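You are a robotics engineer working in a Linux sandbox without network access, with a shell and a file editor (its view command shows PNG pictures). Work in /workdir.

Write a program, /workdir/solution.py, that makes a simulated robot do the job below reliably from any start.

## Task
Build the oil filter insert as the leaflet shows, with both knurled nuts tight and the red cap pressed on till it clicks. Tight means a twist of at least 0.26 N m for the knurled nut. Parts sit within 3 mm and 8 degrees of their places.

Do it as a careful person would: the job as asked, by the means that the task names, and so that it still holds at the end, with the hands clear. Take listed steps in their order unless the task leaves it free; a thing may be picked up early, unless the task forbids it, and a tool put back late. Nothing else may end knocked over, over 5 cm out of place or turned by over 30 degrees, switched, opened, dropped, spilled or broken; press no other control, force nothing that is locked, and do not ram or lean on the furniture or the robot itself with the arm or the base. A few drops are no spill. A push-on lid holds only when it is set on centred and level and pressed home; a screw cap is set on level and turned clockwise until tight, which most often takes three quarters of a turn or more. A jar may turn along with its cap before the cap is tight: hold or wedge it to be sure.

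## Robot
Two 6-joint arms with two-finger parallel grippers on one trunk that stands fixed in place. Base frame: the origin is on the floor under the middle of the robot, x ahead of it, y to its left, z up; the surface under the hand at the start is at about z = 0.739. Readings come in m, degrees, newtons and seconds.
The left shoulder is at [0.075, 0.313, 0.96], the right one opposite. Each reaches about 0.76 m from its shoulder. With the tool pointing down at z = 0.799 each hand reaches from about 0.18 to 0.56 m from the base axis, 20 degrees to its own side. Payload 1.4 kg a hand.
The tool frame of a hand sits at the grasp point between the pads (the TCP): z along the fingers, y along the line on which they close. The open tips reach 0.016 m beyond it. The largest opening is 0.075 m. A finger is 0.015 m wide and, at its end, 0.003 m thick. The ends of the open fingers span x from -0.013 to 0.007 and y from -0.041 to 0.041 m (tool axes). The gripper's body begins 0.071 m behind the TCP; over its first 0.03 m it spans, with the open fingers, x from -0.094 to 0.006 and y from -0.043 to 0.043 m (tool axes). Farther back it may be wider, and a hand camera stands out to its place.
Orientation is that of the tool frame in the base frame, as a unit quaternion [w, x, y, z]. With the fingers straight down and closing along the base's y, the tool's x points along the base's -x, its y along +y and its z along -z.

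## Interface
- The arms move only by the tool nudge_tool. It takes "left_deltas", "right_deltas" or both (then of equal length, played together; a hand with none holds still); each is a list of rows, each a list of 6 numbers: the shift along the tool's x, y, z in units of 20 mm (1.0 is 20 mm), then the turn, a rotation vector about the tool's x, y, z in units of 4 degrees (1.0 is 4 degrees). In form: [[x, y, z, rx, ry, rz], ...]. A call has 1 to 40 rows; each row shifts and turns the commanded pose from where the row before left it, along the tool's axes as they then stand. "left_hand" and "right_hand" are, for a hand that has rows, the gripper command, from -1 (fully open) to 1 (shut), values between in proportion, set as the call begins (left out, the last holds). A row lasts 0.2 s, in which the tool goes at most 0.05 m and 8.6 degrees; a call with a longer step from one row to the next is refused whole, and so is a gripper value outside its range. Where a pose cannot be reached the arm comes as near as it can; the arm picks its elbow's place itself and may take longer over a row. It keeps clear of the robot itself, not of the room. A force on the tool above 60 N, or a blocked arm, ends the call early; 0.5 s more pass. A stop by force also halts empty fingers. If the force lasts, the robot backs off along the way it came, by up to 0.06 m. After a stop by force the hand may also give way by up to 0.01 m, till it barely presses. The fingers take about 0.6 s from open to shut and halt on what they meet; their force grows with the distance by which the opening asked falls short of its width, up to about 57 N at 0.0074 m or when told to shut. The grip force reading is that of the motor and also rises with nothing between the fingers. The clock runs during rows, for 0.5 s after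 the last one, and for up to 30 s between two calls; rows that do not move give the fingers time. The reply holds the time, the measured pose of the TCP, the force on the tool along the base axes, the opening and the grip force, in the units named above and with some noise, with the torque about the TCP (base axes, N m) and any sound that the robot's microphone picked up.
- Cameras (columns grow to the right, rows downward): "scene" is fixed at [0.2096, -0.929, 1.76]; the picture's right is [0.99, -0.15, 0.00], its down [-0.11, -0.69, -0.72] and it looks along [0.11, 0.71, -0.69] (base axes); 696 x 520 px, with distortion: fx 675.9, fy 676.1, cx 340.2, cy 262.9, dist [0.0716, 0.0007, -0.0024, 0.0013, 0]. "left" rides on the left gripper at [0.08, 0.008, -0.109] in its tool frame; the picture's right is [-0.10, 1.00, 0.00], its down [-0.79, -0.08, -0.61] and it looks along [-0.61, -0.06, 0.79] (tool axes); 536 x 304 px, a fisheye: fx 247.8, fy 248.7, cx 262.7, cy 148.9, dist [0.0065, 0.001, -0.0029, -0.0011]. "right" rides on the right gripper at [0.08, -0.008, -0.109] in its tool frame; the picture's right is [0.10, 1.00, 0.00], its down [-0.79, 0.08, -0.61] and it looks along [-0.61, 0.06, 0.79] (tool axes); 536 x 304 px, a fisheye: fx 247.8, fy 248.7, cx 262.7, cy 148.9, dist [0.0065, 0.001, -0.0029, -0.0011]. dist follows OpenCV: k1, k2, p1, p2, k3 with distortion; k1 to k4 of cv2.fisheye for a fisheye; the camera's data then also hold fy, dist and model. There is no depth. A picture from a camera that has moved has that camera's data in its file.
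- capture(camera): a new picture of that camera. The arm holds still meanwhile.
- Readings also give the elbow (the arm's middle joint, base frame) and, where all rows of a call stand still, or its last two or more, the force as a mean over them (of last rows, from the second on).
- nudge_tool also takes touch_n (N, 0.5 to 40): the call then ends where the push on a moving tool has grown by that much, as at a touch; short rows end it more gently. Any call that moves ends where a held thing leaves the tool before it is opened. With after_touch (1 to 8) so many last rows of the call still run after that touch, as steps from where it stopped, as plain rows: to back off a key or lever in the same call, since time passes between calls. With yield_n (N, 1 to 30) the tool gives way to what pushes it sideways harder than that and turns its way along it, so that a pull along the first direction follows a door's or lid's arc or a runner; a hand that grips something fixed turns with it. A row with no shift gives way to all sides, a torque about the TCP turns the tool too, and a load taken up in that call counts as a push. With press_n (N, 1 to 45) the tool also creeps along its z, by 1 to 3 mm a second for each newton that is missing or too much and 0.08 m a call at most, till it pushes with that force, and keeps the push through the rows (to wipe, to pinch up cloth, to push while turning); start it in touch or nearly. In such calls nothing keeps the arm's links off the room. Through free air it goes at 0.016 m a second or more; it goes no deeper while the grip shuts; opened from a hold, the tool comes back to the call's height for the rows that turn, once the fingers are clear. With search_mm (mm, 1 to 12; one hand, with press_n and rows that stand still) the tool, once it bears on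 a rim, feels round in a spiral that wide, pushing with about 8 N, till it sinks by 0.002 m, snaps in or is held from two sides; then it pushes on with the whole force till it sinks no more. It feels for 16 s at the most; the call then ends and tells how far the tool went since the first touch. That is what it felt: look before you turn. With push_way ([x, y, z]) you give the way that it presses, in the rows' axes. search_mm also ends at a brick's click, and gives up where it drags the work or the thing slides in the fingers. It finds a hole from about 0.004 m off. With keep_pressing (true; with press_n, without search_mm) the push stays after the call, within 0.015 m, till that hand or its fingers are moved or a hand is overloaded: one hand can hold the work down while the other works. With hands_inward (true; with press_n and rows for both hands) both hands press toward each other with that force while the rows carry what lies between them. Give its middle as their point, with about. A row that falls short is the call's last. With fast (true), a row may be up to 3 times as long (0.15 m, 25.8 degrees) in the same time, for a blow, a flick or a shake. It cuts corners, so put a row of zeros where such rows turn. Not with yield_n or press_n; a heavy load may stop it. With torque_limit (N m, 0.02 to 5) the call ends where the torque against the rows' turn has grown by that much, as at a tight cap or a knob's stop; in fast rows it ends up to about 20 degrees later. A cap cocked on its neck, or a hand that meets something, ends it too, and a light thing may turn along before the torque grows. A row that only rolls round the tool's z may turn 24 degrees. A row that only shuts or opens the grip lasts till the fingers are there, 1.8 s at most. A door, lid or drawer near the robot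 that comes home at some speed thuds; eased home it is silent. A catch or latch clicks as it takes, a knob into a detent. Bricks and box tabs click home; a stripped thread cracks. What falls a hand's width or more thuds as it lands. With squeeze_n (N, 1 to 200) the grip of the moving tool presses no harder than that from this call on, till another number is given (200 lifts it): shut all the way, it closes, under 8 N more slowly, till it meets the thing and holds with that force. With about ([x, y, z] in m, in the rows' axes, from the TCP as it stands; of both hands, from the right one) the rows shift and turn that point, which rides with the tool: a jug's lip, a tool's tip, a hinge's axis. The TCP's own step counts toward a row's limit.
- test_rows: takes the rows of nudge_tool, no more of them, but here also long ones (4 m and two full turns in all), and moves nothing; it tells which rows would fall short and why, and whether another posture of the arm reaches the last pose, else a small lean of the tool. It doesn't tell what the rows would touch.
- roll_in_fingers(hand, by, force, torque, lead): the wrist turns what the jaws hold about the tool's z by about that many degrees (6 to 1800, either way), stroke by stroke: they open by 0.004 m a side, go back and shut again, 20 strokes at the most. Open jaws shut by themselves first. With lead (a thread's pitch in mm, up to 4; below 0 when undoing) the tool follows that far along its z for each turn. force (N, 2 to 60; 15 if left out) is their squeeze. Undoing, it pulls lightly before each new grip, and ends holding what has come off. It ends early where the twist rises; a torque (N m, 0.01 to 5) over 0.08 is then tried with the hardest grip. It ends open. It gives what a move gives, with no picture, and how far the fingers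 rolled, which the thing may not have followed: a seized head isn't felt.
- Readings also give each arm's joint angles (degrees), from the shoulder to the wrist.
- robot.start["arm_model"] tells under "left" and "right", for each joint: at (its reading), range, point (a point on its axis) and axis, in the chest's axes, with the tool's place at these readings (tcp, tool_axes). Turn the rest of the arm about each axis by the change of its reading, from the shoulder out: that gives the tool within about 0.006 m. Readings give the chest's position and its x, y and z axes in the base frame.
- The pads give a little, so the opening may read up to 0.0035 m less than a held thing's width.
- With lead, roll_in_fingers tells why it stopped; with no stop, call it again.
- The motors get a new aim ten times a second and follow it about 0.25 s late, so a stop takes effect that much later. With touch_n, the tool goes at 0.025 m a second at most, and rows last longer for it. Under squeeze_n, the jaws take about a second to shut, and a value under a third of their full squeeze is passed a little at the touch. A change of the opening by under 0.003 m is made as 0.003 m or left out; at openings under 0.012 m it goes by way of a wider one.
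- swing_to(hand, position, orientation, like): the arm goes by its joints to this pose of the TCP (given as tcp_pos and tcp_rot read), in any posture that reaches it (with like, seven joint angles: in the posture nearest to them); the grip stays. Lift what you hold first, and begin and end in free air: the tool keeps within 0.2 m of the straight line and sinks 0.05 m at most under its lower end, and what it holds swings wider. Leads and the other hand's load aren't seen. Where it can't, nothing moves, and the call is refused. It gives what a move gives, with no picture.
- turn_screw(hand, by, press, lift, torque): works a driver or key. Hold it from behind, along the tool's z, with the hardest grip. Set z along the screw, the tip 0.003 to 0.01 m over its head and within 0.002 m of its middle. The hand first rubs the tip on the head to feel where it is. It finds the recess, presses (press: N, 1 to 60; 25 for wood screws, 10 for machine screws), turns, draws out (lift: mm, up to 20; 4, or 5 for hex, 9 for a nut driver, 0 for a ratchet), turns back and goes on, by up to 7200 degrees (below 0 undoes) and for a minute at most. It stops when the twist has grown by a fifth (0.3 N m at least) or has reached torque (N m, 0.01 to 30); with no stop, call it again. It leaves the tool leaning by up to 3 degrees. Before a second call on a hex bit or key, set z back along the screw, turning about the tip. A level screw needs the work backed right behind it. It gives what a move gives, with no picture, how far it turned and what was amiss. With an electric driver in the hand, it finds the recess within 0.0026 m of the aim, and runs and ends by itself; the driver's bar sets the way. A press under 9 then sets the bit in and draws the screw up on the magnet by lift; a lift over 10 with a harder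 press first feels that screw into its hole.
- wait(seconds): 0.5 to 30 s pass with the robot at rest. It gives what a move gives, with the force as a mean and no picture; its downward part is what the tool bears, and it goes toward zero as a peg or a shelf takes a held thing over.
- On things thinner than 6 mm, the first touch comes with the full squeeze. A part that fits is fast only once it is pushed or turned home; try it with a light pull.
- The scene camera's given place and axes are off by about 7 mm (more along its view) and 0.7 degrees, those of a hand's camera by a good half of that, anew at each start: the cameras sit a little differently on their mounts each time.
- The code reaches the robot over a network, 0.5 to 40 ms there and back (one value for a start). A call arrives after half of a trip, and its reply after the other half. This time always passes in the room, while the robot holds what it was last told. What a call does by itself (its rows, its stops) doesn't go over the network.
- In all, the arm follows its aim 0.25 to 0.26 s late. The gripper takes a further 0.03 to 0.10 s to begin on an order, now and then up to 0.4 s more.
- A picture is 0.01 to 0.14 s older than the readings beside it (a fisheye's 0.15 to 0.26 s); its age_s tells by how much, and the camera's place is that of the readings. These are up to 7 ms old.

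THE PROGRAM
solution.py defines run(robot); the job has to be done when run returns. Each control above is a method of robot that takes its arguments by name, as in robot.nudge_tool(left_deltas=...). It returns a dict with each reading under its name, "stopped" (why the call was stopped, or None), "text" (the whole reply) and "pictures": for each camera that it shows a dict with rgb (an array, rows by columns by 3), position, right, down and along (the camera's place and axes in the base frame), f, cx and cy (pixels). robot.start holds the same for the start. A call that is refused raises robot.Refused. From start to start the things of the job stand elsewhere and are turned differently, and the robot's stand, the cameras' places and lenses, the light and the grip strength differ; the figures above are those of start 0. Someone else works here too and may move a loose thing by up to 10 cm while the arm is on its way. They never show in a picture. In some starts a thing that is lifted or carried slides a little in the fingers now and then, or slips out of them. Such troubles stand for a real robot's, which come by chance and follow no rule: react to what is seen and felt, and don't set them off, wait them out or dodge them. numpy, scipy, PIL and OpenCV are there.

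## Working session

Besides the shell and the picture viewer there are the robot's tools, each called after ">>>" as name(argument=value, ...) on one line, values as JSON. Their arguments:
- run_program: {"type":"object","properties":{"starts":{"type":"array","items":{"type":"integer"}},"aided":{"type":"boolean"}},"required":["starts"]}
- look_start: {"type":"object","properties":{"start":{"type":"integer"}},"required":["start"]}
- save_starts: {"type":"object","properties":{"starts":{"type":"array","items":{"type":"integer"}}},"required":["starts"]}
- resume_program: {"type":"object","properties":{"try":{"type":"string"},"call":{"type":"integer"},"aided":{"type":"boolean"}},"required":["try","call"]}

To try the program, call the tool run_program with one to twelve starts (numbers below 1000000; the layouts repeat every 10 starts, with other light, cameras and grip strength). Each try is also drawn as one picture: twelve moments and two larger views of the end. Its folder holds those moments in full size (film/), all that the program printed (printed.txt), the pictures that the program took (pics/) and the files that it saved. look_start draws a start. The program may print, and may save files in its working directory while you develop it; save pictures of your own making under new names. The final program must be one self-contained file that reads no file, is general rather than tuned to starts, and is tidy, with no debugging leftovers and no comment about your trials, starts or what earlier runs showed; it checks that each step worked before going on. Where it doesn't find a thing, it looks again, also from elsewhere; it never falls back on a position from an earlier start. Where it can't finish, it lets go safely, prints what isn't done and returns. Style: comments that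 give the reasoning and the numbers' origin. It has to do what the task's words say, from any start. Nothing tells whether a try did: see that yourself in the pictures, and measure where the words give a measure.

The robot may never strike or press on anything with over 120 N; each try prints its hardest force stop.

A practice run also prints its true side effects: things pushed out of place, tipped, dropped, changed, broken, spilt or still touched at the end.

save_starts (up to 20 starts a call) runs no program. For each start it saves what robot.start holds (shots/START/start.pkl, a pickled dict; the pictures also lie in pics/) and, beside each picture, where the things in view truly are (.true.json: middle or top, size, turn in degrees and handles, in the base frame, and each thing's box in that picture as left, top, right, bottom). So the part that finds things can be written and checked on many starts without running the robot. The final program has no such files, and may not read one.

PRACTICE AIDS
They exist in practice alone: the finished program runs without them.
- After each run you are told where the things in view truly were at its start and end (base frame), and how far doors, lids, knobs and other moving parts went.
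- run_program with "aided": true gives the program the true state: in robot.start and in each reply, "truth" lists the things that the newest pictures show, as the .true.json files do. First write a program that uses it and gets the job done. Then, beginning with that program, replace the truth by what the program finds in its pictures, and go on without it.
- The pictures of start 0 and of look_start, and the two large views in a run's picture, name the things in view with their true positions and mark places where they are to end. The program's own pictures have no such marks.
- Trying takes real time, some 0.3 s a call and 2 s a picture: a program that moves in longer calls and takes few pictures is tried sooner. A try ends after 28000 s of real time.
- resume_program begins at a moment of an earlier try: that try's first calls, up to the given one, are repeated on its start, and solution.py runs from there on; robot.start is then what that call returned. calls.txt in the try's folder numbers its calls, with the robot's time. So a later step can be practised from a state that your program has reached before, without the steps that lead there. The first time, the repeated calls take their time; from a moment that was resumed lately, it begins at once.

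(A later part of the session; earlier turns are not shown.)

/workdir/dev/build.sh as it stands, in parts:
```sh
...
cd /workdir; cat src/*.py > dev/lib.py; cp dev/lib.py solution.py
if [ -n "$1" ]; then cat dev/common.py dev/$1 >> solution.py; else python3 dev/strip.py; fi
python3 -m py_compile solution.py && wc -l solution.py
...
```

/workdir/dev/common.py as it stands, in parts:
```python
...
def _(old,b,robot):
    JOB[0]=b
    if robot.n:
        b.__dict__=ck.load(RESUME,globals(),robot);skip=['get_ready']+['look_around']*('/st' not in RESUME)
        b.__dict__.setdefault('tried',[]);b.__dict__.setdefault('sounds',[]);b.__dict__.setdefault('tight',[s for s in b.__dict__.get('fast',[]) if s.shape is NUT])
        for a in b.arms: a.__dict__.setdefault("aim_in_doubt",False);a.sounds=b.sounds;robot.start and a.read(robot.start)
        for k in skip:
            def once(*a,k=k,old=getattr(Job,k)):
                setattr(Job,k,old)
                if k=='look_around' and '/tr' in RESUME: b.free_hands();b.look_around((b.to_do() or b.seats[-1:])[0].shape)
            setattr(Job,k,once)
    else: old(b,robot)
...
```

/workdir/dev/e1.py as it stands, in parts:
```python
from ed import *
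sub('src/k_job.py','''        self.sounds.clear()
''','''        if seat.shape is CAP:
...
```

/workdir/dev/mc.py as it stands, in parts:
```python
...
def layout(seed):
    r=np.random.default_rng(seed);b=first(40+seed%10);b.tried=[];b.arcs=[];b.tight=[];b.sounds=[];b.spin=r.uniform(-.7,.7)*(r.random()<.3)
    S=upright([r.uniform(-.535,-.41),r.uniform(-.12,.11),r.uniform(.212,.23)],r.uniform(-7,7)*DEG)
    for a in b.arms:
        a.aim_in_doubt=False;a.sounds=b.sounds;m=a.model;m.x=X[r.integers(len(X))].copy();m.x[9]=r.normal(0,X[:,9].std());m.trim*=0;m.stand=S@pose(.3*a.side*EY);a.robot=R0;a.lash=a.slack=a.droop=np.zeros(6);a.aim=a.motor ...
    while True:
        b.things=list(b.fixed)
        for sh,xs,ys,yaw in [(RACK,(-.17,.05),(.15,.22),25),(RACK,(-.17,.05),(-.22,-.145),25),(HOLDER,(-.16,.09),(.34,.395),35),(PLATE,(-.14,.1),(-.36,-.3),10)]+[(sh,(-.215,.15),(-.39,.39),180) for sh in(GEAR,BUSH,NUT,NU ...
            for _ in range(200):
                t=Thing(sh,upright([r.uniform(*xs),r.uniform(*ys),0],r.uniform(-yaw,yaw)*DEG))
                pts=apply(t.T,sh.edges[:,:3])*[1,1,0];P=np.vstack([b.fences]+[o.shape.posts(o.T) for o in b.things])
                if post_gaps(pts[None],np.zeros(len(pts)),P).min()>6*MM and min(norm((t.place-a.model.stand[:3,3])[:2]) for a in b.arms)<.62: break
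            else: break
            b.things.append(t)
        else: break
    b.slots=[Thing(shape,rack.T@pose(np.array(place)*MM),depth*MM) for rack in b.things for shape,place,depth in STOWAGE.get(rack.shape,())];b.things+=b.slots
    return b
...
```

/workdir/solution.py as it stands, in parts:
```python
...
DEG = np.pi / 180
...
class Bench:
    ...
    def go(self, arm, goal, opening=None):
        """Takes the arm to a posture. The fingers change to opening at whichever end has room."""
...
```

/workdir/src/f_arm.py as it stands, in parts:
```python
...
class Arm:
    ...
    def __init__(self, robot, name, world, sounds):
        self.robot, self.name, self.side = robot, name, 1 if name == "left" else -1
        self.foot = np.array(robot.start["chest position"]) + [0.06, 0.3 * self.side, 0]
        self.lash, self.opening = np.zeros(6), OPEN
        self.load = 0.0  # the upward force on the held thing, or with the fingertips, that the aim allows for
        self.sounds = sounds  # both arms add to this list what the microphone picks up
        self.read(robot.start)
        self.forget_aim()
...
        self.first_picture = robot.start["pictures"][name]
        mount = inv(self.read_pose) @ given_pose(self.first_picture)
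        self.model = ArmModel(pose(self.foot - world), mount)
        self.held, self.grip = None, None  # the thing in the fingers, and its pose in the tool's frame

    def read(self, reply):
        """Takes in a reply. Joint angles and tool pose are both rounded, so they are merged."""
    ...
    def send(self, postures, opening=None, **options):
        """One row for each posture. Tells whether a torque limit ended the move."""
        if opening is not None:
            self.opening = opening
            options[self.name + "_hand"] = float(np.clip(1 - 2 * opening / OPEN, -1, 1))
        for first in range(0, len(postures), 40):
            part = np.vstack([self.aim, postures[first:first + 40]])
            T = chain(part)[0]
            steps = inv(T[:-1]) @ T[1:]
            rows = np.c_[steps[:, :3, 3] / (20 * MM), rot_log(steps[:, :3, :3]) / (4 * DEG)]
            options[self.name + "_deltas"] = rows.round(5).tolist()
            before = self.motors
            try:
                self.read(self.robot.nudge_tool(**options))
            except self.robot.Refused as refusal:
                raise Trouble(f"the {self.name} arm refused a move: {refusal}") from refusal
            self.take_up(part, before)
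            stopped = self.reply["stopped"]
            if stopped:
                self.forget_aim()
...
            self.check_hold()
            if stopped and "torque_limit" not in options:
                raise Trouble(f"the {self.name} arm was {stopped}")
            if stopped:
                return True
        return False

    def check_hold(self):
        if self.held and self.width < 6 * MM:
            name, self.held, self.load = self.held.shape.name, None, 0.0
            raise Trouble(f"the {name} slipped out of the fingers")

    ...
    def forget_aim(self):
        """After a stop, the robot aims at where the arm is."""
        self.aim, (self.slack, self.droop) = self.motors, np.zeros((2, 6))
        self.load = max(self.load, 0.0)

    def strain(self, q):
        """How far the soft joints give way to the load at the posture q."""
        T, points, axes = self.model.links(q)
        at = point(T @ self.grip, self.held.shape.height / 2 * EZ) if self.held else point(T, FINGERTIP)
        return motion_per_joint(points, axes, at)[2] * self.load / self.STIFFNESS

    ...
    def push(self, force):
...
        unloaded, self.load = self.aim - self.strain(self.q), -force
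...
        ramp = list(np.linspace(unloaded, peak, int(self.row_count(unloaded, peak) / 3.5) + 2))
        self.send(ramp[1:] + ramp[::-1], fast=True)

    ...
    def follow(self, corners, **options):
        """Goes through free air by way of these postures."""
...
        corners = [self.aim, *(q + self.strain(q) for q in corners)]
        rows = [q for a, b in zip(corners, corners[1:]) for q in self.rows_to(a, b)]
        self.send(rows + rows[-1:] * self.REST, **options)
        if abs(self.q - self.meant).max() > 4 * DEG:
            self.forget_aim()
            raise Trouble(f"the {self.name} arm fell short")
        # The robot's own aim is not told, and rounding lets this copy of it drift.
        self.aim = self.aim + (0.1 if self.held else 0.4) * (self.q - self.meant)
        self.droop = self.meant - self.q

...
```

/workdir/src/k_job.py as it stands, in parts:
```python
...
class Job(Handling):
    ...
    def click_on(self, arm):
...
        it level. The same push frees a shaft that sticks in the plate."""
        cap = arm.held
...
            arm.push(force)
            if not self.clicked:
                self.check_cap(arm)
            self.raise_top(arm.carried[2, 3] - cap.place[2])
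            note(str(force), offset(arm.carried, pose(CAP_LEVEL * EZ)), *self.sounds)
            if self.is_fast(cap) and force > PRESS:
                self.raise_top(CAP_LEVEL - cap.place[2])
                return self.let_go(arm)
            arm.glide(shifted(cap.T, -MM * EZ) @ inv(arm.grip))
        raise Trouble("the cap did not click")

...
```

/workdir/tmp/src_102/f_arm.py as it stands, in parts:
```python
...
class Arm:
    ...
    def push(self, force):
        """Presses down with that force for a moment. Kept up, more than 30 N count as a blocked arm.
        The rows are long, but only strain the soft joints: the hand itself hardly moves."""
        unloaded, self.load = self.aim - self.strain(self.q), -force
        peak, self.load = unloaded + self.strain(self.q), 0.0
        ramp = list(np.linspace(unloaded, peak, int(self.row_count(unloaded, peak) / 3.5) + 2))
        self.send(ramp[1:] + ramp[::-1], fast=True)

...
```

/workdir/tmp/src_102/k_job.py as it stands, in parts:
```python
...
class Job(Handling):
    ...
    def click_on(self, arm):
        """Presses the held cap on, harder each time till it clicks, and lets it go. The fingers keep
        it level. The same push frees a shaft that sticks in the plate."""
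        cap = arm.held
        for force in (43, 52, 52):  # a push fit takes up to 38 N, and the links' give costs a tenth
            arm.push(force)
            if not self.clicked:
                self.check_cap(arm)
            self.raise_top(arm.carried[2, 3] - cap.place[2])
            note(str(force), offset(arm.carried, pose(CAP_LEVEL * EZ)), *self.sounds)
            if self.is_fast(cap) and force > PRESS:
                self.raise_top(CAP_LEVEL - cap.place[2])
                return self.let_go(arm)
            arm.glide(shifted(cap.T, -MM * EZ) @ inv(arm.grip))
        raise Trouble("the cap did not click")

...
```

```bash
cd /workdir && cp -r src tmp/src_102 && python3 - <<'E'
def sub(f,a,b):
    s=open(f).read();assert s.count(a)==1,(f,a,s.count(a));open(f,'w').write(s.replace(a,b))
f='src/f_arm.py'
sub(f,'''        """Presses down with that force for a moment. Kept up, more than 30 N count as a blocked arm.
        The rows are long, but only strain the soft joints: the hand itself hardly moves."""
        unloaded, self.load = self.aim - self.strain(self.q), -force
        peak, self.load = unloaded + self.strain(self.q), 0.0
''','''        """Presses down with that force for a moment. The rows are long, but only strain the soft
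        joints: the hand itself hardly moves. Past 60 degrees of strain the arm counts as blocked."""
        unloaded, self.load = self.aim - self.strain(self.q), -force
        strain, self.load = self.strain(self.q), 0.0
        peak = unloaded + strain * min(57 * DEG / abs(strain).max(), 1)
''')
sub(f,'''            if stopped:
                self.forget_aim()
            self.check_hold()
''','''            if stopped:
                self.forget_aim()
                self.aim_in_doubt = True
            self.check_hold()
''')
sub(f,'''        """Goes through free air by way of these postures."""
''','''        """Goes through free air by way of these postures."""
        if self.aim_in_doubt:  # a stop sets the aim where the strained arm is; only in free air does it show
            self.aim, self.aim_in_doubt = self.aim + self.q - self.meant, False
''')
sub(f,'''        self.forget_aim()
        self.first_picture''','''        self.forget_aim()
        self.aim_in_doubt = False
        self.first_picture''')
sub('src/k_job.py','for force in (43, 52, 52):','for force in (43, 52):')
sub('src/k_job.py','''Presses the held cap on, harder each time till it clicks, and lets it go.''','''Presses the held cap on, and harder if it does not click, and lets it go.''')
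sub('dev/common.py','for a in b.arms: a.sounds=b.sounds;','for a in b.arms: a.__dict__.setdefault("aim_in_doubt",False);a.sounds=b.sounds;')
sub('dev/mc.py','a.sounds=b.sounds;','a.aim_in_doubt=False;a.sounds=b.sounds;')
E
dev/build.sh && cp solution.py tmp/final_103.py && rm -rf tmp/src_103 && cp -r src tmp/src_103 && diff tmp/final_089.py solution.py; awk 'length>120' solution.py | wc -l
```

```text
long lines []
2218 solution.py
ATTR? fit any 1751
857a858
>         self.aim_in_doubt = False
913a915
>                 self.aim_in_doubt = True
964c966,967
<         """Presses down with that force for a moment. Kept up, more than 30 N count as a blocked arm."""
---
>         """Presses down with that force for a moment. The rows are long, but only strain the soft
>         joints: the hand itself hardly moves. Past 60 degrees of strain the arm counts as blocked."""
966,967c969,972
<         peak, self.load = unloaded + self.strain(self.q), 0.0
<         self.send(self.rows_to(self.aim, peak) + [peak] + self.rows_to(peak, unloaded))
---
>         strain, self.load = self.strain(self.q), 0.0
>         peak = unloaded + strain * min(57 * DEG / abs(strain).max(), 1)
>         ramp = list(np.linspace(unloaded, peak, int(self.row_count(unloaded, peak) / 3.5) + 2))
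>         self.send(ramp[1:] + ramp[::-1], fast=True)
972,973c977,978
<     def rows_to(self, a, b):
<         """Postures from a to b that start and end gently."""
---
>     def row_count(self, a, b):
>         """How many rows at full speed the way from the posture a to b takes."""
976,978c981,986
<         count = 8 * max(norm(steps[:, :3, 3], axis=1).max() / self.ROW_SHIFT,
<                         norm(rot_log(steps[:, :3, :3]), axis=1).max() / self.ROW_TURN)
<         speed = np.r_[0.3, 0.7, np.ones(int(count)), 0.7, 0.3]
---
>         return 8 * max(norm(steps[:, :3, 3], axis=1).max() / self.ROW_SHIFT,
>                        norm(rot_log(steps[:, :3, :3]), axis=1).max() / self.ROW_TURN)
> 
>     def rows_to(self, a, b):
>         """Postures from a to b that start and end gently."""
>         speed = np.r_[0.3, 0.7, np.ones(int(self.row_count(a, b))), 0.7, 0.3]
982a991,992
>         if self.aim_in_doubt:  # a stop sets the aim where the strained arm is; only in free air does it show
>             self.aim, self.aim_in_doubt = self.aim + self.q - self.meant, False
1051c1061
<         motor = points[..., 4:5, :] - 30 * MM * axes[..., 4:5, :]  # the fifth joint's stands out along its axis
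---
>         motor = points[..., 4:5, :] - 50 * MM * axes[..., 4:5, :]  # the fifth joint's stands out by 80 mm
1299a1310,1321
> def right_way_round(views, T):
>     """The cap's pose T, or that end for end. Its outline is much the same both ways, but the middle
>     of its foot is at most 0.55 times as red as the face round it, and that of its top at least 0.75."""
>     ends, scores = (T, T @ pose(CAP.height * EZ, turn(0, np.pi))), [0, 0]
>     for view, (k, end) in itertools.product(views, enumerate(ends)):
>         middle, face = (sample(view.light, view.pixels(apply(end, spots)))[:, 0] + DARKNESS / 4
>                         for spots in (level_shifts(3 * MM), ring(5.5 * MM, 12)))
>         facing = -unit(point(inv(end), view.eye))[2]
>         scores[k] += max(facing - 0.2, 0) * np.log(0.65 * np.median(face) / np.percentile(middle, 15))
>     return ends[np.argmax(scores)]
> 
> 
1504a1527
>             T = right_way_round(views, T) if shape is CAP else T
2157c2180
<         """Presses the held cap on, harder each time till it clicks, and lets it go. The fingers keep
---
>         """Presses the held cap on, and harder if it does not click, and lets it go. The fingers keep
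2160c2183
<         for force in (22, 36, 48, 48):  # a push fit takes up to 38 N, and the links' give costs a tenth
---
>         for force in (43, 52):  # a push fit takes up to 38 N, and the links' give costs a tenth
2161a2185,2186
>             if not self.clicked:
>                 self.check_cap(arm)
2167a2193,2202
> 
>     def check_cap(self, arm):
>         """A cap that has been knocked up between the fingers is set aside: let go here, it would roll away."""
>         view = arm.look()
>         # In the fingers' shadow a single pixel is mostly grain, so the hue is that of their mean.
>         light = sample(view.light, view.pixels(apply(arm.carried, CAP.paint[0]))).mean(0)
>         if np.log(light + DARKNESS / 100) @ RED < TINTED:
>             arm.glide(shifted(arm.target, (arm.held.depth + FREE) * EZ))
>             self.set_aside(arm)
>             raise Trouble("the cap was knocked off the shaft")
0
```

>>> run_program(starts=[112,113,114,115,116,117,118,119,120,121], aided=false)

```text
start 112: the program ran to its end; ended at 2129 s after 1000 calls; force stops 0; side effects: none; picture: runs/103_start112/film.png
truly, at the start (base frame, m): filter candle middle [0.449, 0.291, 0.804], turned -92.0 degrees; filter candle middle [0.505, 0.288, 0.804], turned -92.0 degrees; filter candle middle [0.447, 0.235, 0.804], turned -92.0 degrees; filter candle middle [0.503, 0.232, 0.804], turned -92.0 degrees; filter candle middle [0.492, -0.105, 0.804], turned -83.0 degrees; filter candle middle [0.548, -0.098, 0.804], turned -83.0 degrees; filter candle middle [0.5, -0.161, 0.804], turned -83.0 degrees; filter candle middle [0.555, -0.154, 0.804], turned -83.0 degrees; distance tube middle [0.525, 0.481, 0.815], turned -101.0 degrees; distance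 tube middle [0.504, 0.367, 0.815], turned -101.0 degrees; bronze bush middle [0.426, 0.449, 0.747], turned -129.0 degrees; drive shaft middle [0.514, 0.424, 0.819], turned -101.0 degrees; top plate middle [0.529, -0.278, 0.744], turned -88.0 degrees; gear wheel middle [0.393, -0.076, 0.74], turned 79.0 degrees; retaining cap middle [0.583, 0.219, 0.74], turned 79.0 degrees; knurled nut middle [0.527, -0.04, 0.741], turned 82.0 degrees
truly, at the end (base frame, m): filter candle middle [0.527, 0.115, 0.82], turned -84.0 degrees; filter candle middle [0.529, 0.018, 0.82], turned -118.0 degrees; filter candle middle [0.507, 0.048, 0.82], turned -133.0 degrees; filter candle middle [0.597, 0.117, 0.82], turned -103.0 degrees; filter candle middle [0.62, 0.088, 0.82], turned -83.0 degrees; filter candle middle [0.621, 0.051, 0.82], turned -65.0 degrees; filter candle middle [0.505, 0.085, 0.82], turned -59.0 degrees; filter candle middle [0.6, 0.021, 0.82], turned -68.0 degrees; distance tube middle [0.562, 0.128, 0.823], turned -173.0 degrees; distance tube middle [0.565, 0.008, 0.823], turned -130.0 degrees; bronze bush middle [0.563, 0.068, 0.77], turned -80.0 degrees; top plate middle [0.563, 0.068, 0.884], turned -89.0 degrees; gear wheel middle [0.562, 0.068, 0.903], turned 91.0 degrees; retaining cap middle [0.563, 0.068, 0.918], turned 65.0 degrees; knurled nut middle [0.565, 0.008, 0.887], turned 25.0 degrees; knurled nut middle [0.562, 0.128, 0.887], turned -65.0 degrees
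Looking again, since the bush slipped out of the fingers.
Found a stray bush.
The oil filter insert is built.

start 113: the program ran to its end; ended at 2194 s after 1009 calls; force stops 0; side effects: none; picture: runs/103_start113/film.png
truly, at the start (base frame, m): filter candle middle [0.373, 0.377, 0.802], turned -79.0 degrees; filter candle middle [0.428, 0.388, 0.802], turned -79.0 degrees; filter candle middle [0.384, 0.322, 0.802], turned -79.0 degrees; filter candle middle [0.439, 0.333, 0.802], turned -79.0 degrees; filter candle middle [0.471, -0.008, 0.802], turned -88.0 degrees; filter candle middle [0.527, -0.006, 0.802], turned -88.0 degrees; filter candle middle [0.474, -0.064, 0.802], turned -88.0 degrees; filter candle middle [0.53, -0.062, 0.802], turned -88.0 degrees; distance tube middle [0.377, 0.578, 0.813], turned -94.0 degrees; distance tube middle [0.368, 0.463, 0.813], turned -94.0 degrees; bronze bush middle [0.527, 0.344, 0.745], turned 39.0 degrees; drive shaft middle [0.372, 0.52, 0.817], turned -94.0 degrees; top plate middle [0.593, -0.191, 0.742], turned 13.0 degrees; gear wheel middle [0.355, -0.099, 0.738], turned -98.0 degrees; retaining cap middle [0.247, 0.508, 0.738], turned -43.0 degrees; knurled nut middle [0.426, -0.25, 0.739], turned -118.0 degrees
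truly, at the end (base frame, m): filter candle middle [0.414, 0.119, 0.818], turned -14.0 degrees; filter candle middle [0.502, 0.193, 0.818], turned -126.0 degrees; filter candle middle [0.509, 0.096, 0.818], turned -100.0 degrees; filter candle middle [0.526, 0.164, 0.818], turned -96.0 degrees; filter candle middle [0.528, 0.127, 0.818], turned -56.0 degrees; filter candle middle [0.439, 0.091, 0.818], turned -77.0 degrees; filter candle middle [0.432, 0.188, 0.818], turned -47.0 degrees; filter candle middle [0.412, 0.157, 0.818], turned -59.0 degrees; drive shaft middle [0.469, 0.141, 0.837], turned -158.0 degrees; top plate middle [0.47, 0.141, 0.882], turned 94.0 degrees; gear wheel middle [0.469, 0.141, 0.9], turned -74.0 degrees; retaining cap middle [0.469, 0.141, 0.916], turned -121.0 degrees; knurled nut middle [0.474, 0.082, 0.885], turned -88.0 degrees; knurled nut middle [0.466, 0.202, 0.885], turned 68.0 degrees; shaft holder middle [0.372, 0.519, 0.759], turned -94.0 degrees; red hydraulic hose middle [0.393, -0.364, 0.736]
Looking again, since the candle is not where it should be.
Found a stray candle.
Looking again, since no hand can bring a candle to its place.
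Found a stray candle.
The oil filter insert is built.

start 114: the program ran to its end; ended at 1692 s after 790 calls; force stops 0; side effects: none; picture: runs/103_start114/film.png
truly, at the start (base frame, m): filter candle middle [0.325, 0.239, 0.807], turned -107.0 degrees; filter candle middle [0.378, 0.223, 0.807], turned -107.0 degrees; filter candle middle [0.308, 0.186, 0.807], turned -107.0 degrees; filter candle middle [0.362, 0.169, 0.807], turned -107.0 degrees; filter candle middle [0.452, -0.162, 0.807], turned -92.0 degrees; filter candle middle [0.508, -0.164, 0.807], turned -92.0 degrees; filter candle middle [0.45, -0.218, 0.807], turned -92.0 degrees; filter candle middle [0.506, -0.22, 0.807], turned -92.0 degrees; distance tube middle [0.415, 0.426, 0.818], turned -75.0 degrees; distance tube middle [0.444, 0.314, 0.818], turned -75.0 degrees; bronze bush middle [0.561, 0.118, 0.75], turned -82.0 degrees; drive shaft middle [0.43, 0.37, 0.822], turned -75.0 degrees; top plate middle [0.439, -0.354, 0.747], turned -99.0 degrees; gear wheel middle [0.305, -0.094, 0.743], turned -133.0 degrees; retaining cap middle [0.326, 0.014, 0.743], turned -164.0 degrees; knurled nut middle [0.303, -0.349, 0.744], turned 39.0 degrees
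truly, at the end (base frame, m): filter candle middle [0.515, 0.041, 0.823], turned -139.0 degrees; filter candle middle [0.535, 0.01, 0.823], turned -152.0 degrees; filter candle middle [0.438, -0.05, 0.823], turned -99.0 degrees; filter candle middle [0.445, 0.046, 0.823], turned -84.0 degrees; filter candle middle [0.419, -0.019, 0.823], turned -98.0 degrees; filter candle middle [0.508, -0.055, 0.823], turned -84.0 degrees; filter candle middle [0.421, 0.018, 0.823], turned -64.0 degrees; filter candle middle [0.532, -0.028, 0.823], turned -39.0 degrees; distance tube middle [0.482, 0.055, 0.826], turned -105.0 degrees; top plate middle [0.476, -0.005, 0.887], turned -94.0 degrees; gear wheel middle [0.476, -0.005, 0.906], turned -59.0 degrees; retaining cap middle [0.477, -0.005, 0.921], turned -159.0 degrees; knurled nut middle [0.473, -0.064, 0.89], turned 110.0 degrees; knurled nut middle [0.481, 0.055, 0.89], turned 129.0 degrees; red hydraulic hose middle [0.339, -0.473, 0.741]; shaft holder middle [0.428, 0.37, 0.764], turned -76.0 degrees
The oil filter insert is built.

start 115: the program ran to its end; ended at 2848 s after 1388 calls; force stops 0; side effects: none; picture: runs/103_start115/film.png
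truly, at the start (base frame, m): filter candle middle [0.449, 0.223, 0.809], turned -86.0 degrees; filter candle middle [0.504, 0.227, 0.809], turned -86.0 degrees; filter candle middle [0.453, 0.167, 0.809], turned -86.0 degrees; filter candle middle [0.509, 0.171, 0.809], turned -86.0 degrees; filter candle middle [0.376, -0.137, 0.809], turned -101.0 degrees; filter candle middle [0.431, -0.148, 0.809], turned -101.0 degrees; filter candle middle [0.365, -0.192, 0.809], turned -101.0 degrees; filter candle middle [0.42, -0.203, 0.809], turned -101.0 degrees; distance tube middle [0.472, 0.423, 0.819], turned -123.0 degrees; distance tube middle [0.408, 0.326, 0.819], turned -123.0 degrees; bronze bush middle [0.608, 0.251, 0.752], turned -173.0 degrees; drive shaft middle [0.44, 0.375, 0.823], turned -123.0 degrees; top plate middle [0.529, -0.34, 0.748], turned 98.0 degrees; gear wheel middle [0.367, 0.057, 0.744], turned 125.0 degrees; retaining cap middle [0.385, 0.173, 0.745], turned -123.0 degrees; knurled nut middle [0.578, 0.192, 0.745], turned 106.0 degrees
truly, at the end (base frame, m): filter candle middle [0.507, 0.068, 0.825], turned -56.0 degrees; filter candle middle [0.578, 0.063, 0.825], turned -94.0 degrees; filter candle middle [0.481, 0.002, 0.825], turned -78.0 degrees; filter candle middle [0.572, -0.033, 0.825], turned -98.0 degrees; filter candle middle [0.484, 0.039, 0.825], turned -88.0 degrees; filter candle middle [0.502, -0.029, 0.825], turned -129.0 degrees; distance tube middle [0.535, -0.043, 0.827], turned -169.0 degrees; distance tube middle [0.543, 0.077, 0.827], turned 167.0 degrees; bronze bush middle [0.524, 0.042, 0.793], turned -107.0 degrees; drive shaft middle [0.542, 0.019, 0.84], turned -83.0 degrees; top plate middle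 [0.539, 0.017, 0.888], turned 86.0 degrees; gear wheel middle [0.54, 0.018, 0.906], turned 97.0 degrees; retaining cap middle [0.539, 0.017, 0.921], turned -117.0 degrees; knurled nut middle [0.543, 0.077, 0.891], turned 86.0 degrees; knurled nut middle [0.536, -0.043, 0.891], turned 22.0 degrees; shaft holder middle [0.439, 0.374, 0.765], turned -123.0 degrees
Looking again, since the cap did not click.
Looking again, since the right arm was stopped in row 7 (right hand): the arm was blocked; the commanded pose is now the measured one.
Looking again, since the left arm was stopped in row 7 (left hand): the arm was blocked; the commanded pose is now the measured one.
Looking again, since the cap did not click.
Looking again, since the cap did not click.
Looking again, since the left arm was stopped in row 7 (left hand): the arm was blocked (hand on something outside); the commanded pose is now the measured one.
Looking again, since the cap did not click.
Looking again, since the right arm was stopped in row 7 (right hand): the arm was blocked; the commanded pose is now the measured one.
Giving up: too many attempts at the cap.
Not done: cap (set on, but not fast).

start 116: the program ran to its end; ended at 2346 s after 1144 calls; force stops 0; side effects: none; picture: runs/103_start116/film.png
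truly, at the start (base frame, m): filter candle middle [0.467, 0.229, 0.809], turned -103.0 degrees; filter candle middle [0.521, 0.216, 0.809], turned -103.0 degrees; filter candle middle [0.454, 0.174, 0.809], turned -103.0 degrees; filter candle middle [0.509, 0.162, 0.809], turned -103.0 degrees; filter candle middle [0.424, -0.158, 0.809], turned -87.0 degrees; filter candle middle [0.48, -0.155, 0.809], turned -87.0 degrees; filter candle middle [0.427, -0.214, 0.809], turned -87.0 degrees; filter candle middle [0.482, -0.211, 0.809], turned -87.0 degrees; distance tube middle [0.567, 0.418, 0.82], turned -94.0 degrees; distance tube middle [0.559, 0.302, 0.82], turned -94.0 degrees; bronze bush middle [0.383, 0.063, 0.752], turned -48.0 degrees; drive shaft middle [0.563, 0.36, 0.824], turned -94.0 degrees; top plate middle [0.616, -0.35, 0.748], turned 3.0 degrees; gear wheel middle [0.385, -0.041, 0.744], turned -11.0 degrees; retaining cap middle [0.467, 0.347, 0.745], turned -15.0 degrees; knurled nut middle [0.456, 0.099, 0.745], turned 171.0 degrees
truly, at the end (base frame, m): filter candle middle [0.514, 0.008, 0.825], turned -122.0 degrees; filter candle middle [0.628, 0.004, 0.825], turned -132.0 degrees; filter candle middle [0.537, 0.037, 0.825], turned -82.0 degrees; filter candle middle [0.513, -0.029, 0.825], turned -97.0 degrees; filter candle middle [0.608, 0.035, 0.825], turned -62.0 degrees; filter candle middle [0.627, -0.033, 0.825], turned -68.0 degrees; filter candle middle [0.534, -0.059, 0.825], turned -102.0 degrees; filter candle middle [0.604, -0.062, 0.825], turned -73.0 degrees; distance tube middle [0.573, 0.047, 0.828], turned -154.0 degrees; distance tube middle [0.568, -0.072, 0.828], turned -116.0 degrees; bronze bush middle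 [0.57, -0.013, 0.775], turned -73.0 degrees; top plate middle [0.57, -0.012, 0.889], turned 87.0 degrees; gear wheel middle [0.57, -0.012, 0.907], turned -1.0 degrees; retaining cap middle [0.57, -0.012, 0.922], turned -50.0 degrees; knurled nut middle [0.569, -0.073, 0.892], turned -85.0 degrees; knurled nut middle [0.573, 0.047, 0.892], turned -100.0 degrees
Looking again, since the tube is not where it should be.
Looking again, since the top plate slipped out of the fingers.
Looking again, since the nut slipped out of the fingers.
The oil filter insert is built.

start 117: the program ran to its end; ended at 1694 s after 787 calls; force stops 0; side effects: none; picture: runs/103_start117/film.png
truly, at the start (base frame, m): filter candle middle [0.372, 0.3, 0.815], turned -92.0 degrees; filter candle middle [0.428, 0.298, 0.815], turned -92.0 degrees; filter candle middle [0.37, 0.244, 0.815], turned -92.0 degrees; filter candle middle [0.426, 0.242, 0.815], turned -92.0 degrees; filter candle middle [0.489, -0.063, 0.815], turned -73.0 degrees; filter candle middle [0.543, -0.047, 0.815], turned -73.0 degrees; filter candle middle [0.506, -0.117, 0.815], turned -73.0 degrees; filter candle middle [0.56, -0.1, 0.815], turned -73.0 degrees; distance tube middle [0.535, 0.511, 0.825], turned -84.0 degrees; distance tube middle [0.547, 0.396, 0.825], turned -84.0 degrees; bronze bush middle [0.33, 0.011, 0.758], turned 0.0 degrees; drive shaft middle [0.541, 0.454, 0.83], turned -84.0 degrees; top plate middle [0.496, -0.264, 0.754], turned 108.0 degrees; gear wheel middle [0.347, -0.24, 0.75], turned 151.0 degrees; retaining cap middle [0.577, 0.26, 0.751], turned 59.0 degrees; knurled nut middle [0.427, -0.043, 0.751], turned 101.0 degrees
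truly, at the end (base frame, m): filter candle middle [0.582, 0.081, 0.831], turned -114.0 degrees; filter candle middle [0.483, 0.137, 0.831], turned -69.0 degrees; filter candle middle [0.578, 0.117, 0.831], turned -119.0 degrees; filter candle middle [0.553, 0.145, 0.831], turned -103.0 degrees; filter candle middle [0.493, 0.042, 0.831], turned -64.0 degrees; filter candle middle [0.469, 0.068, 0.831], turned -104.0 degrees; filter candle middle [0.563, 0.048, 0.831], turned -65.0 degrees; filter candle middle [0.465, 0.105, 0.831], turned -49.0 degrees; distance tube middle [0.53, 0.033, 0.833], turned -116.0 degrees; distance tube middle [0.517, 0.152, 0.833], turned -94.0 degrees; top plate middle [0.523, 0.094, 0.895], turned 96.0 degrees; gear wheel middle [0.523, 0.093, 0.913], turned -176.0 degrees; retaining cap middle [0.523, 0.093, 0.928], turned 44.0 degrees; knurled nut middle [0.53, 0.034, 0.898], turned 97.0 degrees; knurled nut middle [0.517, 0.153, 0.898], turned 137.0 degrees; red hydraulic hose middle [0.466, -0.416, 0.749]
The oil filter insert is built.

start 118: the program ran to its end; ended at 1705 s after 771 calls; force stops 0; side effects: none; picture: runs/103_start118/film.png
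truly, at the start (base frame, m): filter candle middle [0.413, 0.223, 0.81], turned -73.0 degrees; filter candle middle [0.467, 0.239, 0.81], turned -73.0 degrees; filter candle middle [0.429, 0.169, 0.81], turned -73.0 degrees; filter candle middle [0.483, 0.185, 0.81], turned -73.0 degrees; filter candle middle [0.418, -0.133, 0.81], turned -87.0 degrees; filter candle middle [0.474, -0.13, 0.81], turned -87.0 degrees; filter candle middle [0.421, -0.189, 0.81], turned -87.0 degrees; filter candle middle [0.477, -0.186, 0.81], turned -87.0 degrees; distance tube middle [0.525, 0.437, 0.821], turned -58.0 degrees; distance tube middle [0.587, 0.339, 0.821], turned -58.0 degrees; bronze bush middle [0.427, 0.379, 0.753], turned 179.0 degrees; drive shaft middle [0.556, 0.388, 0.825], turned -58.0 degrees; top plate middle [0.53, -0.344, 0.749], turned -73.0 degrees; gear wheel middle [0.339, -0.216, 0.745], turned 96.0 degrees; retaining cap middle [0.321, 0.046, 0.746], turned 51.0 degrees; knurled nut middle [0.345, -0.008, 0.746], turned 63.0 degrees
truly, at the end (base frame, m): filter candle middle [0.472, -0.045, 0.826], turned -93.0 degrees; filter candle middle [0.548, 0.049, 0.826], turned -97.0 degrees; filter candle middle [0.452, -0.014, 0.826], turned -112.0 degrees; filter candle middle [0.478, 0.052, 0.826], turned -53.0 degrees; filter candle middle [0.568, 0.018, 0.826], turned -93.0 degrees; filter candle middle [0.566, -0.019, 0.826], turned -47.0 degrees; filter candle middle [0.454, 0.024, 0.826], turned -58.0 degrees; filter candle middle [0.542, -0.048, 0.826], turned -69.0 degrees; distance tube middle [0.514, 0.062, 0.829], turned -142.0 degrees; bronze bush middle [0.51, 0.002, 0.776], turned 139.0 degrees; drive shaft middle [0.51, 0.002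, 0.845], turned -93.0 degrees; top plate middle [0.51, 0.002, 0.89], turned -94.0 degrees; gear wheel middle [0.509, 0.002, 0.908], turned 84.0 degrees; retaining cap middle [0.51, 0.002, 0.923], turned 55.0 degrees; knurled nut middle [0.513, 0.062, 0.893], turned 82.0 degrees; knurled nut middle [0.507, -0.058, 0.893], turned 171.0 degrees
The oil filter insert is built.

start 119: the program ran to its end; ended at 2000 s after 1004 calls; force stops 0; side effects: none; picture: runs/103_start119/film.png
truly, at the start (base frame, m): filter candle middle [0.502, 0.186, 0.812], turned -86.0 degrees; filter candle middle [0.558, 0.19, 0.812], turned -86.0 degrees; filter candle middle [0.506, 0.13, 0.812], turned -86.0 degrees; filter candle middle [0.562, 0.134, 0.812], turned -86.0 degrees; filter candle middle [0.382, -0.18, 0.812], turned -78.0 degrees; filter candle middle [0.437, -0.168, 0.812], turned -78.0 degrees; filter candle middle [0.394, -0.235, 0.812], turned -78.0 degrees; filter candle middle [0.448, -0.223, 0.812], turned -78.0 degrees; distance tube middle [0.493, 0.395, 0.823], turned -54.0 degrees; distance tube middle [0.561, 0.302, 0.823], turned -54.0 degrees; bronze bush middle [0.394, 0.274, 0.755], turned -54.0 degrees; drive shaft middle [0.527, 0.349, 0.827], turned -54.0 degrees; top plate middle [0.648, -0.341, 0.751], turned -169.0 degrees; gear wheel middle [0.503, -0.373, 0.747], turned -107.0 degrees; retaining cap middle [0.446, -0.061, 0.748], turned -177.0 degrees; knurled nut middle [0.482, 0.067, 0.748], turned -161.0 degrees
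truly, at the end (base frame, m): filter candle middle [0.592, 0.01, 0.828], turned -90.0 degrees; filter candle middle [0.506, -0.065, 0.828], turned -140.0 degrees; filter candle middle [0.53, -0.093, 0.828], turned -98.0 degrees; filter candle middle [0.502, -0.029, 0.828], turned -105.0 degrees; filter candle middle [0.619, -0.055, 0.828], turned -50.0 degrees; filter candle middle [0.616, -0.018, 0.828], turned -47.0 degrees; filter candle middle [0.522, 0.004, 0.828], turned -55.0 degrees; filter candle middle [0.601, -0.087, 0.828], turned -77.0 degrees; distance tube middle [0.566, -0.101, 0.831], turned -81.0 degrees; distance tube middle [0.556, 0.018, 0.831], turned -111.0 degrees; bronze bush middle [0.561, -0.042, 0.778], turned -69.0 degrees; drive shaft middle [0.561, -0.042, 0.847], turned -85.0 degrees; top plate middle [0.561, -0.042, 0.892], turned -86.0 degrees; gear wheel middle [0.56, -0.042, 0.91], turned -85.0 degrees; retaining cap middle [0.561, -0.042, 0.925], turned -164.0 degrees; knurled nut middle [0.566, -0.101, 0.895], turned 161.0 degrees
Looking again, since the tube is not where it should be.
The oil filter insert is built.

start 120: the program ran to its end; ended at 1882 s after 878 calls; force stops 0; side effects: none; picture: runs/103_start120/film.png
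truly, at the start (base frame, m): filter candle middle [0.41, 0.287, 0.811], turned -86.0 degrees; filter candle middle [0.465, 0.291, 0.811], turned -86.0 degrees; filter candle middle [0.414, 0.231, 0.811], turned -86.0 degrees; filter candle middle [0.47, 0.235, 0.811], turned -86.0 degrees; filter candle middle [0.38, -0.123, 0.811], turned -89.0 degrees; filter candle middle [0.436, -0.122, 0.811], turned -89.0 degrees; filter candle middle [0.381, -0.179, 0.811], turned -89.0 degrees; filter candle middle [0.437, -0.178, 0.811], turned -89.0 degrees; distance tube middle [0.312, 0.464, 0.821], turned -84.0 degrees; distance tube middle [0.324, 0.348, 0.821], turned -84.0 degrees; bronze bush middle [0.312, 0.239, 0.754], turned -147.0 degrees; drive shaft middle [0.318, 0.406, 0.826], turned -84.0 degrees; top plate middle [0.48, -0.3, 0.75], turned -93.0 degrees; gear wheel middle [0.312, 0.013, 0.746], turned 176.0 degrees; retaining cap middle [0.409, 0.397, 0.747], turned -70.0 degrees; knurled nut middle [0.315, -0.076, 0.747], turned -8.0 degrees
truly, at the end (base frame, m): filter candle middle [0.435, 0.097, 0.827], turned -79.0 degrees; filter candle middle [0.418, 0.028, 0.827], turned -121.0 degrees; filter candle middle [0.505, 0.102, 0.827], turned -111.0 degrees; filter candle middle [0.442, 0.0, 0.827], turned -101.0 degrees; filter candle middle [0.53, 0.073, 0.827], turned -86.0 degrees; filter candle middle [0.532, 0.036, 0.827], turned -66.0 degrees; filter candle middle [0.513, 0.005, 0.827], turned -81.0 degrees; filter candle middle [0.416, 0.066, 0.827], turned -50.0 degrees; distance tube middle [0.47, 0.111, 0.829], turned -111.0 degrees; distance tube middle [0.478, -0.009, 0.829], turned -131.0 degrees; bronze bush middle [0.473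, 0.052, 0.777], turned -121.0 degrees; drive shaft middle [0.473, 0.052, 0.846], turned -175.0 degrees; top plate middle [0.473, 0.051, 0.891], turned -86.0 degrees; gear wheel middle [0.473, 0.052, 0.909], turned -173.0 degrees; retaining cap middle [0.473, 0.051, 0.924], turned -117.0 degrees; knurled nut middle [0.469, 0.111, 0.894], turned 25.0 degrees
Looking again, since the fingers missed the cap.
The oil filter insert is built.

start 121: the program ran to its end; ended at 2092 s after 1054 calls; force stops 0; side effects: none; picture: runs/103_start121/film.png
truly, at the start (base frame, m): filter candle middle [0.487, 0.209, 0.806], turned -94.0 degrees; filter candle middle [0.543, 0.205, 0.806], turned -94.0 degrees; filter candle middle [0.484, 0.153, 0.806], turned -94.0 degrees; filter candle middle [0.54, 0.149, 0.806], turned -94.0 degrees; filter candle middle [0.498, -0.122, 0.806], turned -103.0 degrees; filter candle middle [0.552, -0.135, 0.806], turned -103.0 degrees; filter candle middle [0.485, -0.177, 0.806], turned -103.0 degrees; filter candle middle [0.54, -0.19, 0.806], turned -103.0 degrees; distance tube middle [0.491, 0.444, 0.816], turned -116.0 degrees; distance tube middle [0.439, 0.34, 0.816], turned -116.0 degrees; bronze bush middle [0.631, 0.158, 0.749], turned -132.0 degrees; drive shaft middle [0.465, 0.392, 0.82], turned -116.0 degrees; top plate middle [0.524, -0.329, 0.745], turned -96.0 degrees; gear wheel middle [0.376, -0.211, 0.741], turned -92.0 degrees; retaining cap middle [0.686, 0.289, 0.742], turned 158.0 degrees; knurled nut middle [0.408, 0.106, 0.742], turned -160.0 degrees
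truly, at the end (base frame, m): filter candle middle [0.555, 0.051, 0.822], turned -79.0 degrees; filter candle middle [0.529, -0.015, 0.822], turned -114.0 degrees; filter candle middle [0.531, 0.022, 0.822], turned -109.0 degrees; filter candle middle [0.626, 0.046, 0.822], turned -104.0 degrees; filter candle middle [0.548, -0.046, 0.822], turned -124.0 degrees; filter candle middle [0.642, -0.023, 0.822], turned -80.0 degrees; filter candle middle [0.645, 0.015, 0.822], turned -94.0 degrees; filter candle middle [0.619, -0.051, 0.822], turned -89.0 degrees; distance tube middle [0.583, -0.06, 0.824], turned -164.0 degrees; bronze bush middle [0.587, -0.001, 0.772], turned -112.0 degrees; drive shaft middle [0.587, -0.001, 0.84], turned 176.0 degrees; top plate middle [0.587, 0.0, 0.885], turned -95.0 degrees; gear wheel middle [0.588, -0.001, 0.904], turned -93.0 degrees; retaining cap middle [0.587, -0.001, 0.919], turned 129.0 degrees; knurled nut middle [0.591, 0.06, 0.888], turned -157.0 degrees; knurled nut middle [0.583, -0.06, 0.888], turned 92.0 degrees
Looking again, since the left arm was stopped in row 7 (left hand): the arm was blocked; the commanded pose is now the measured one.
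The oil filter insert is built.
```

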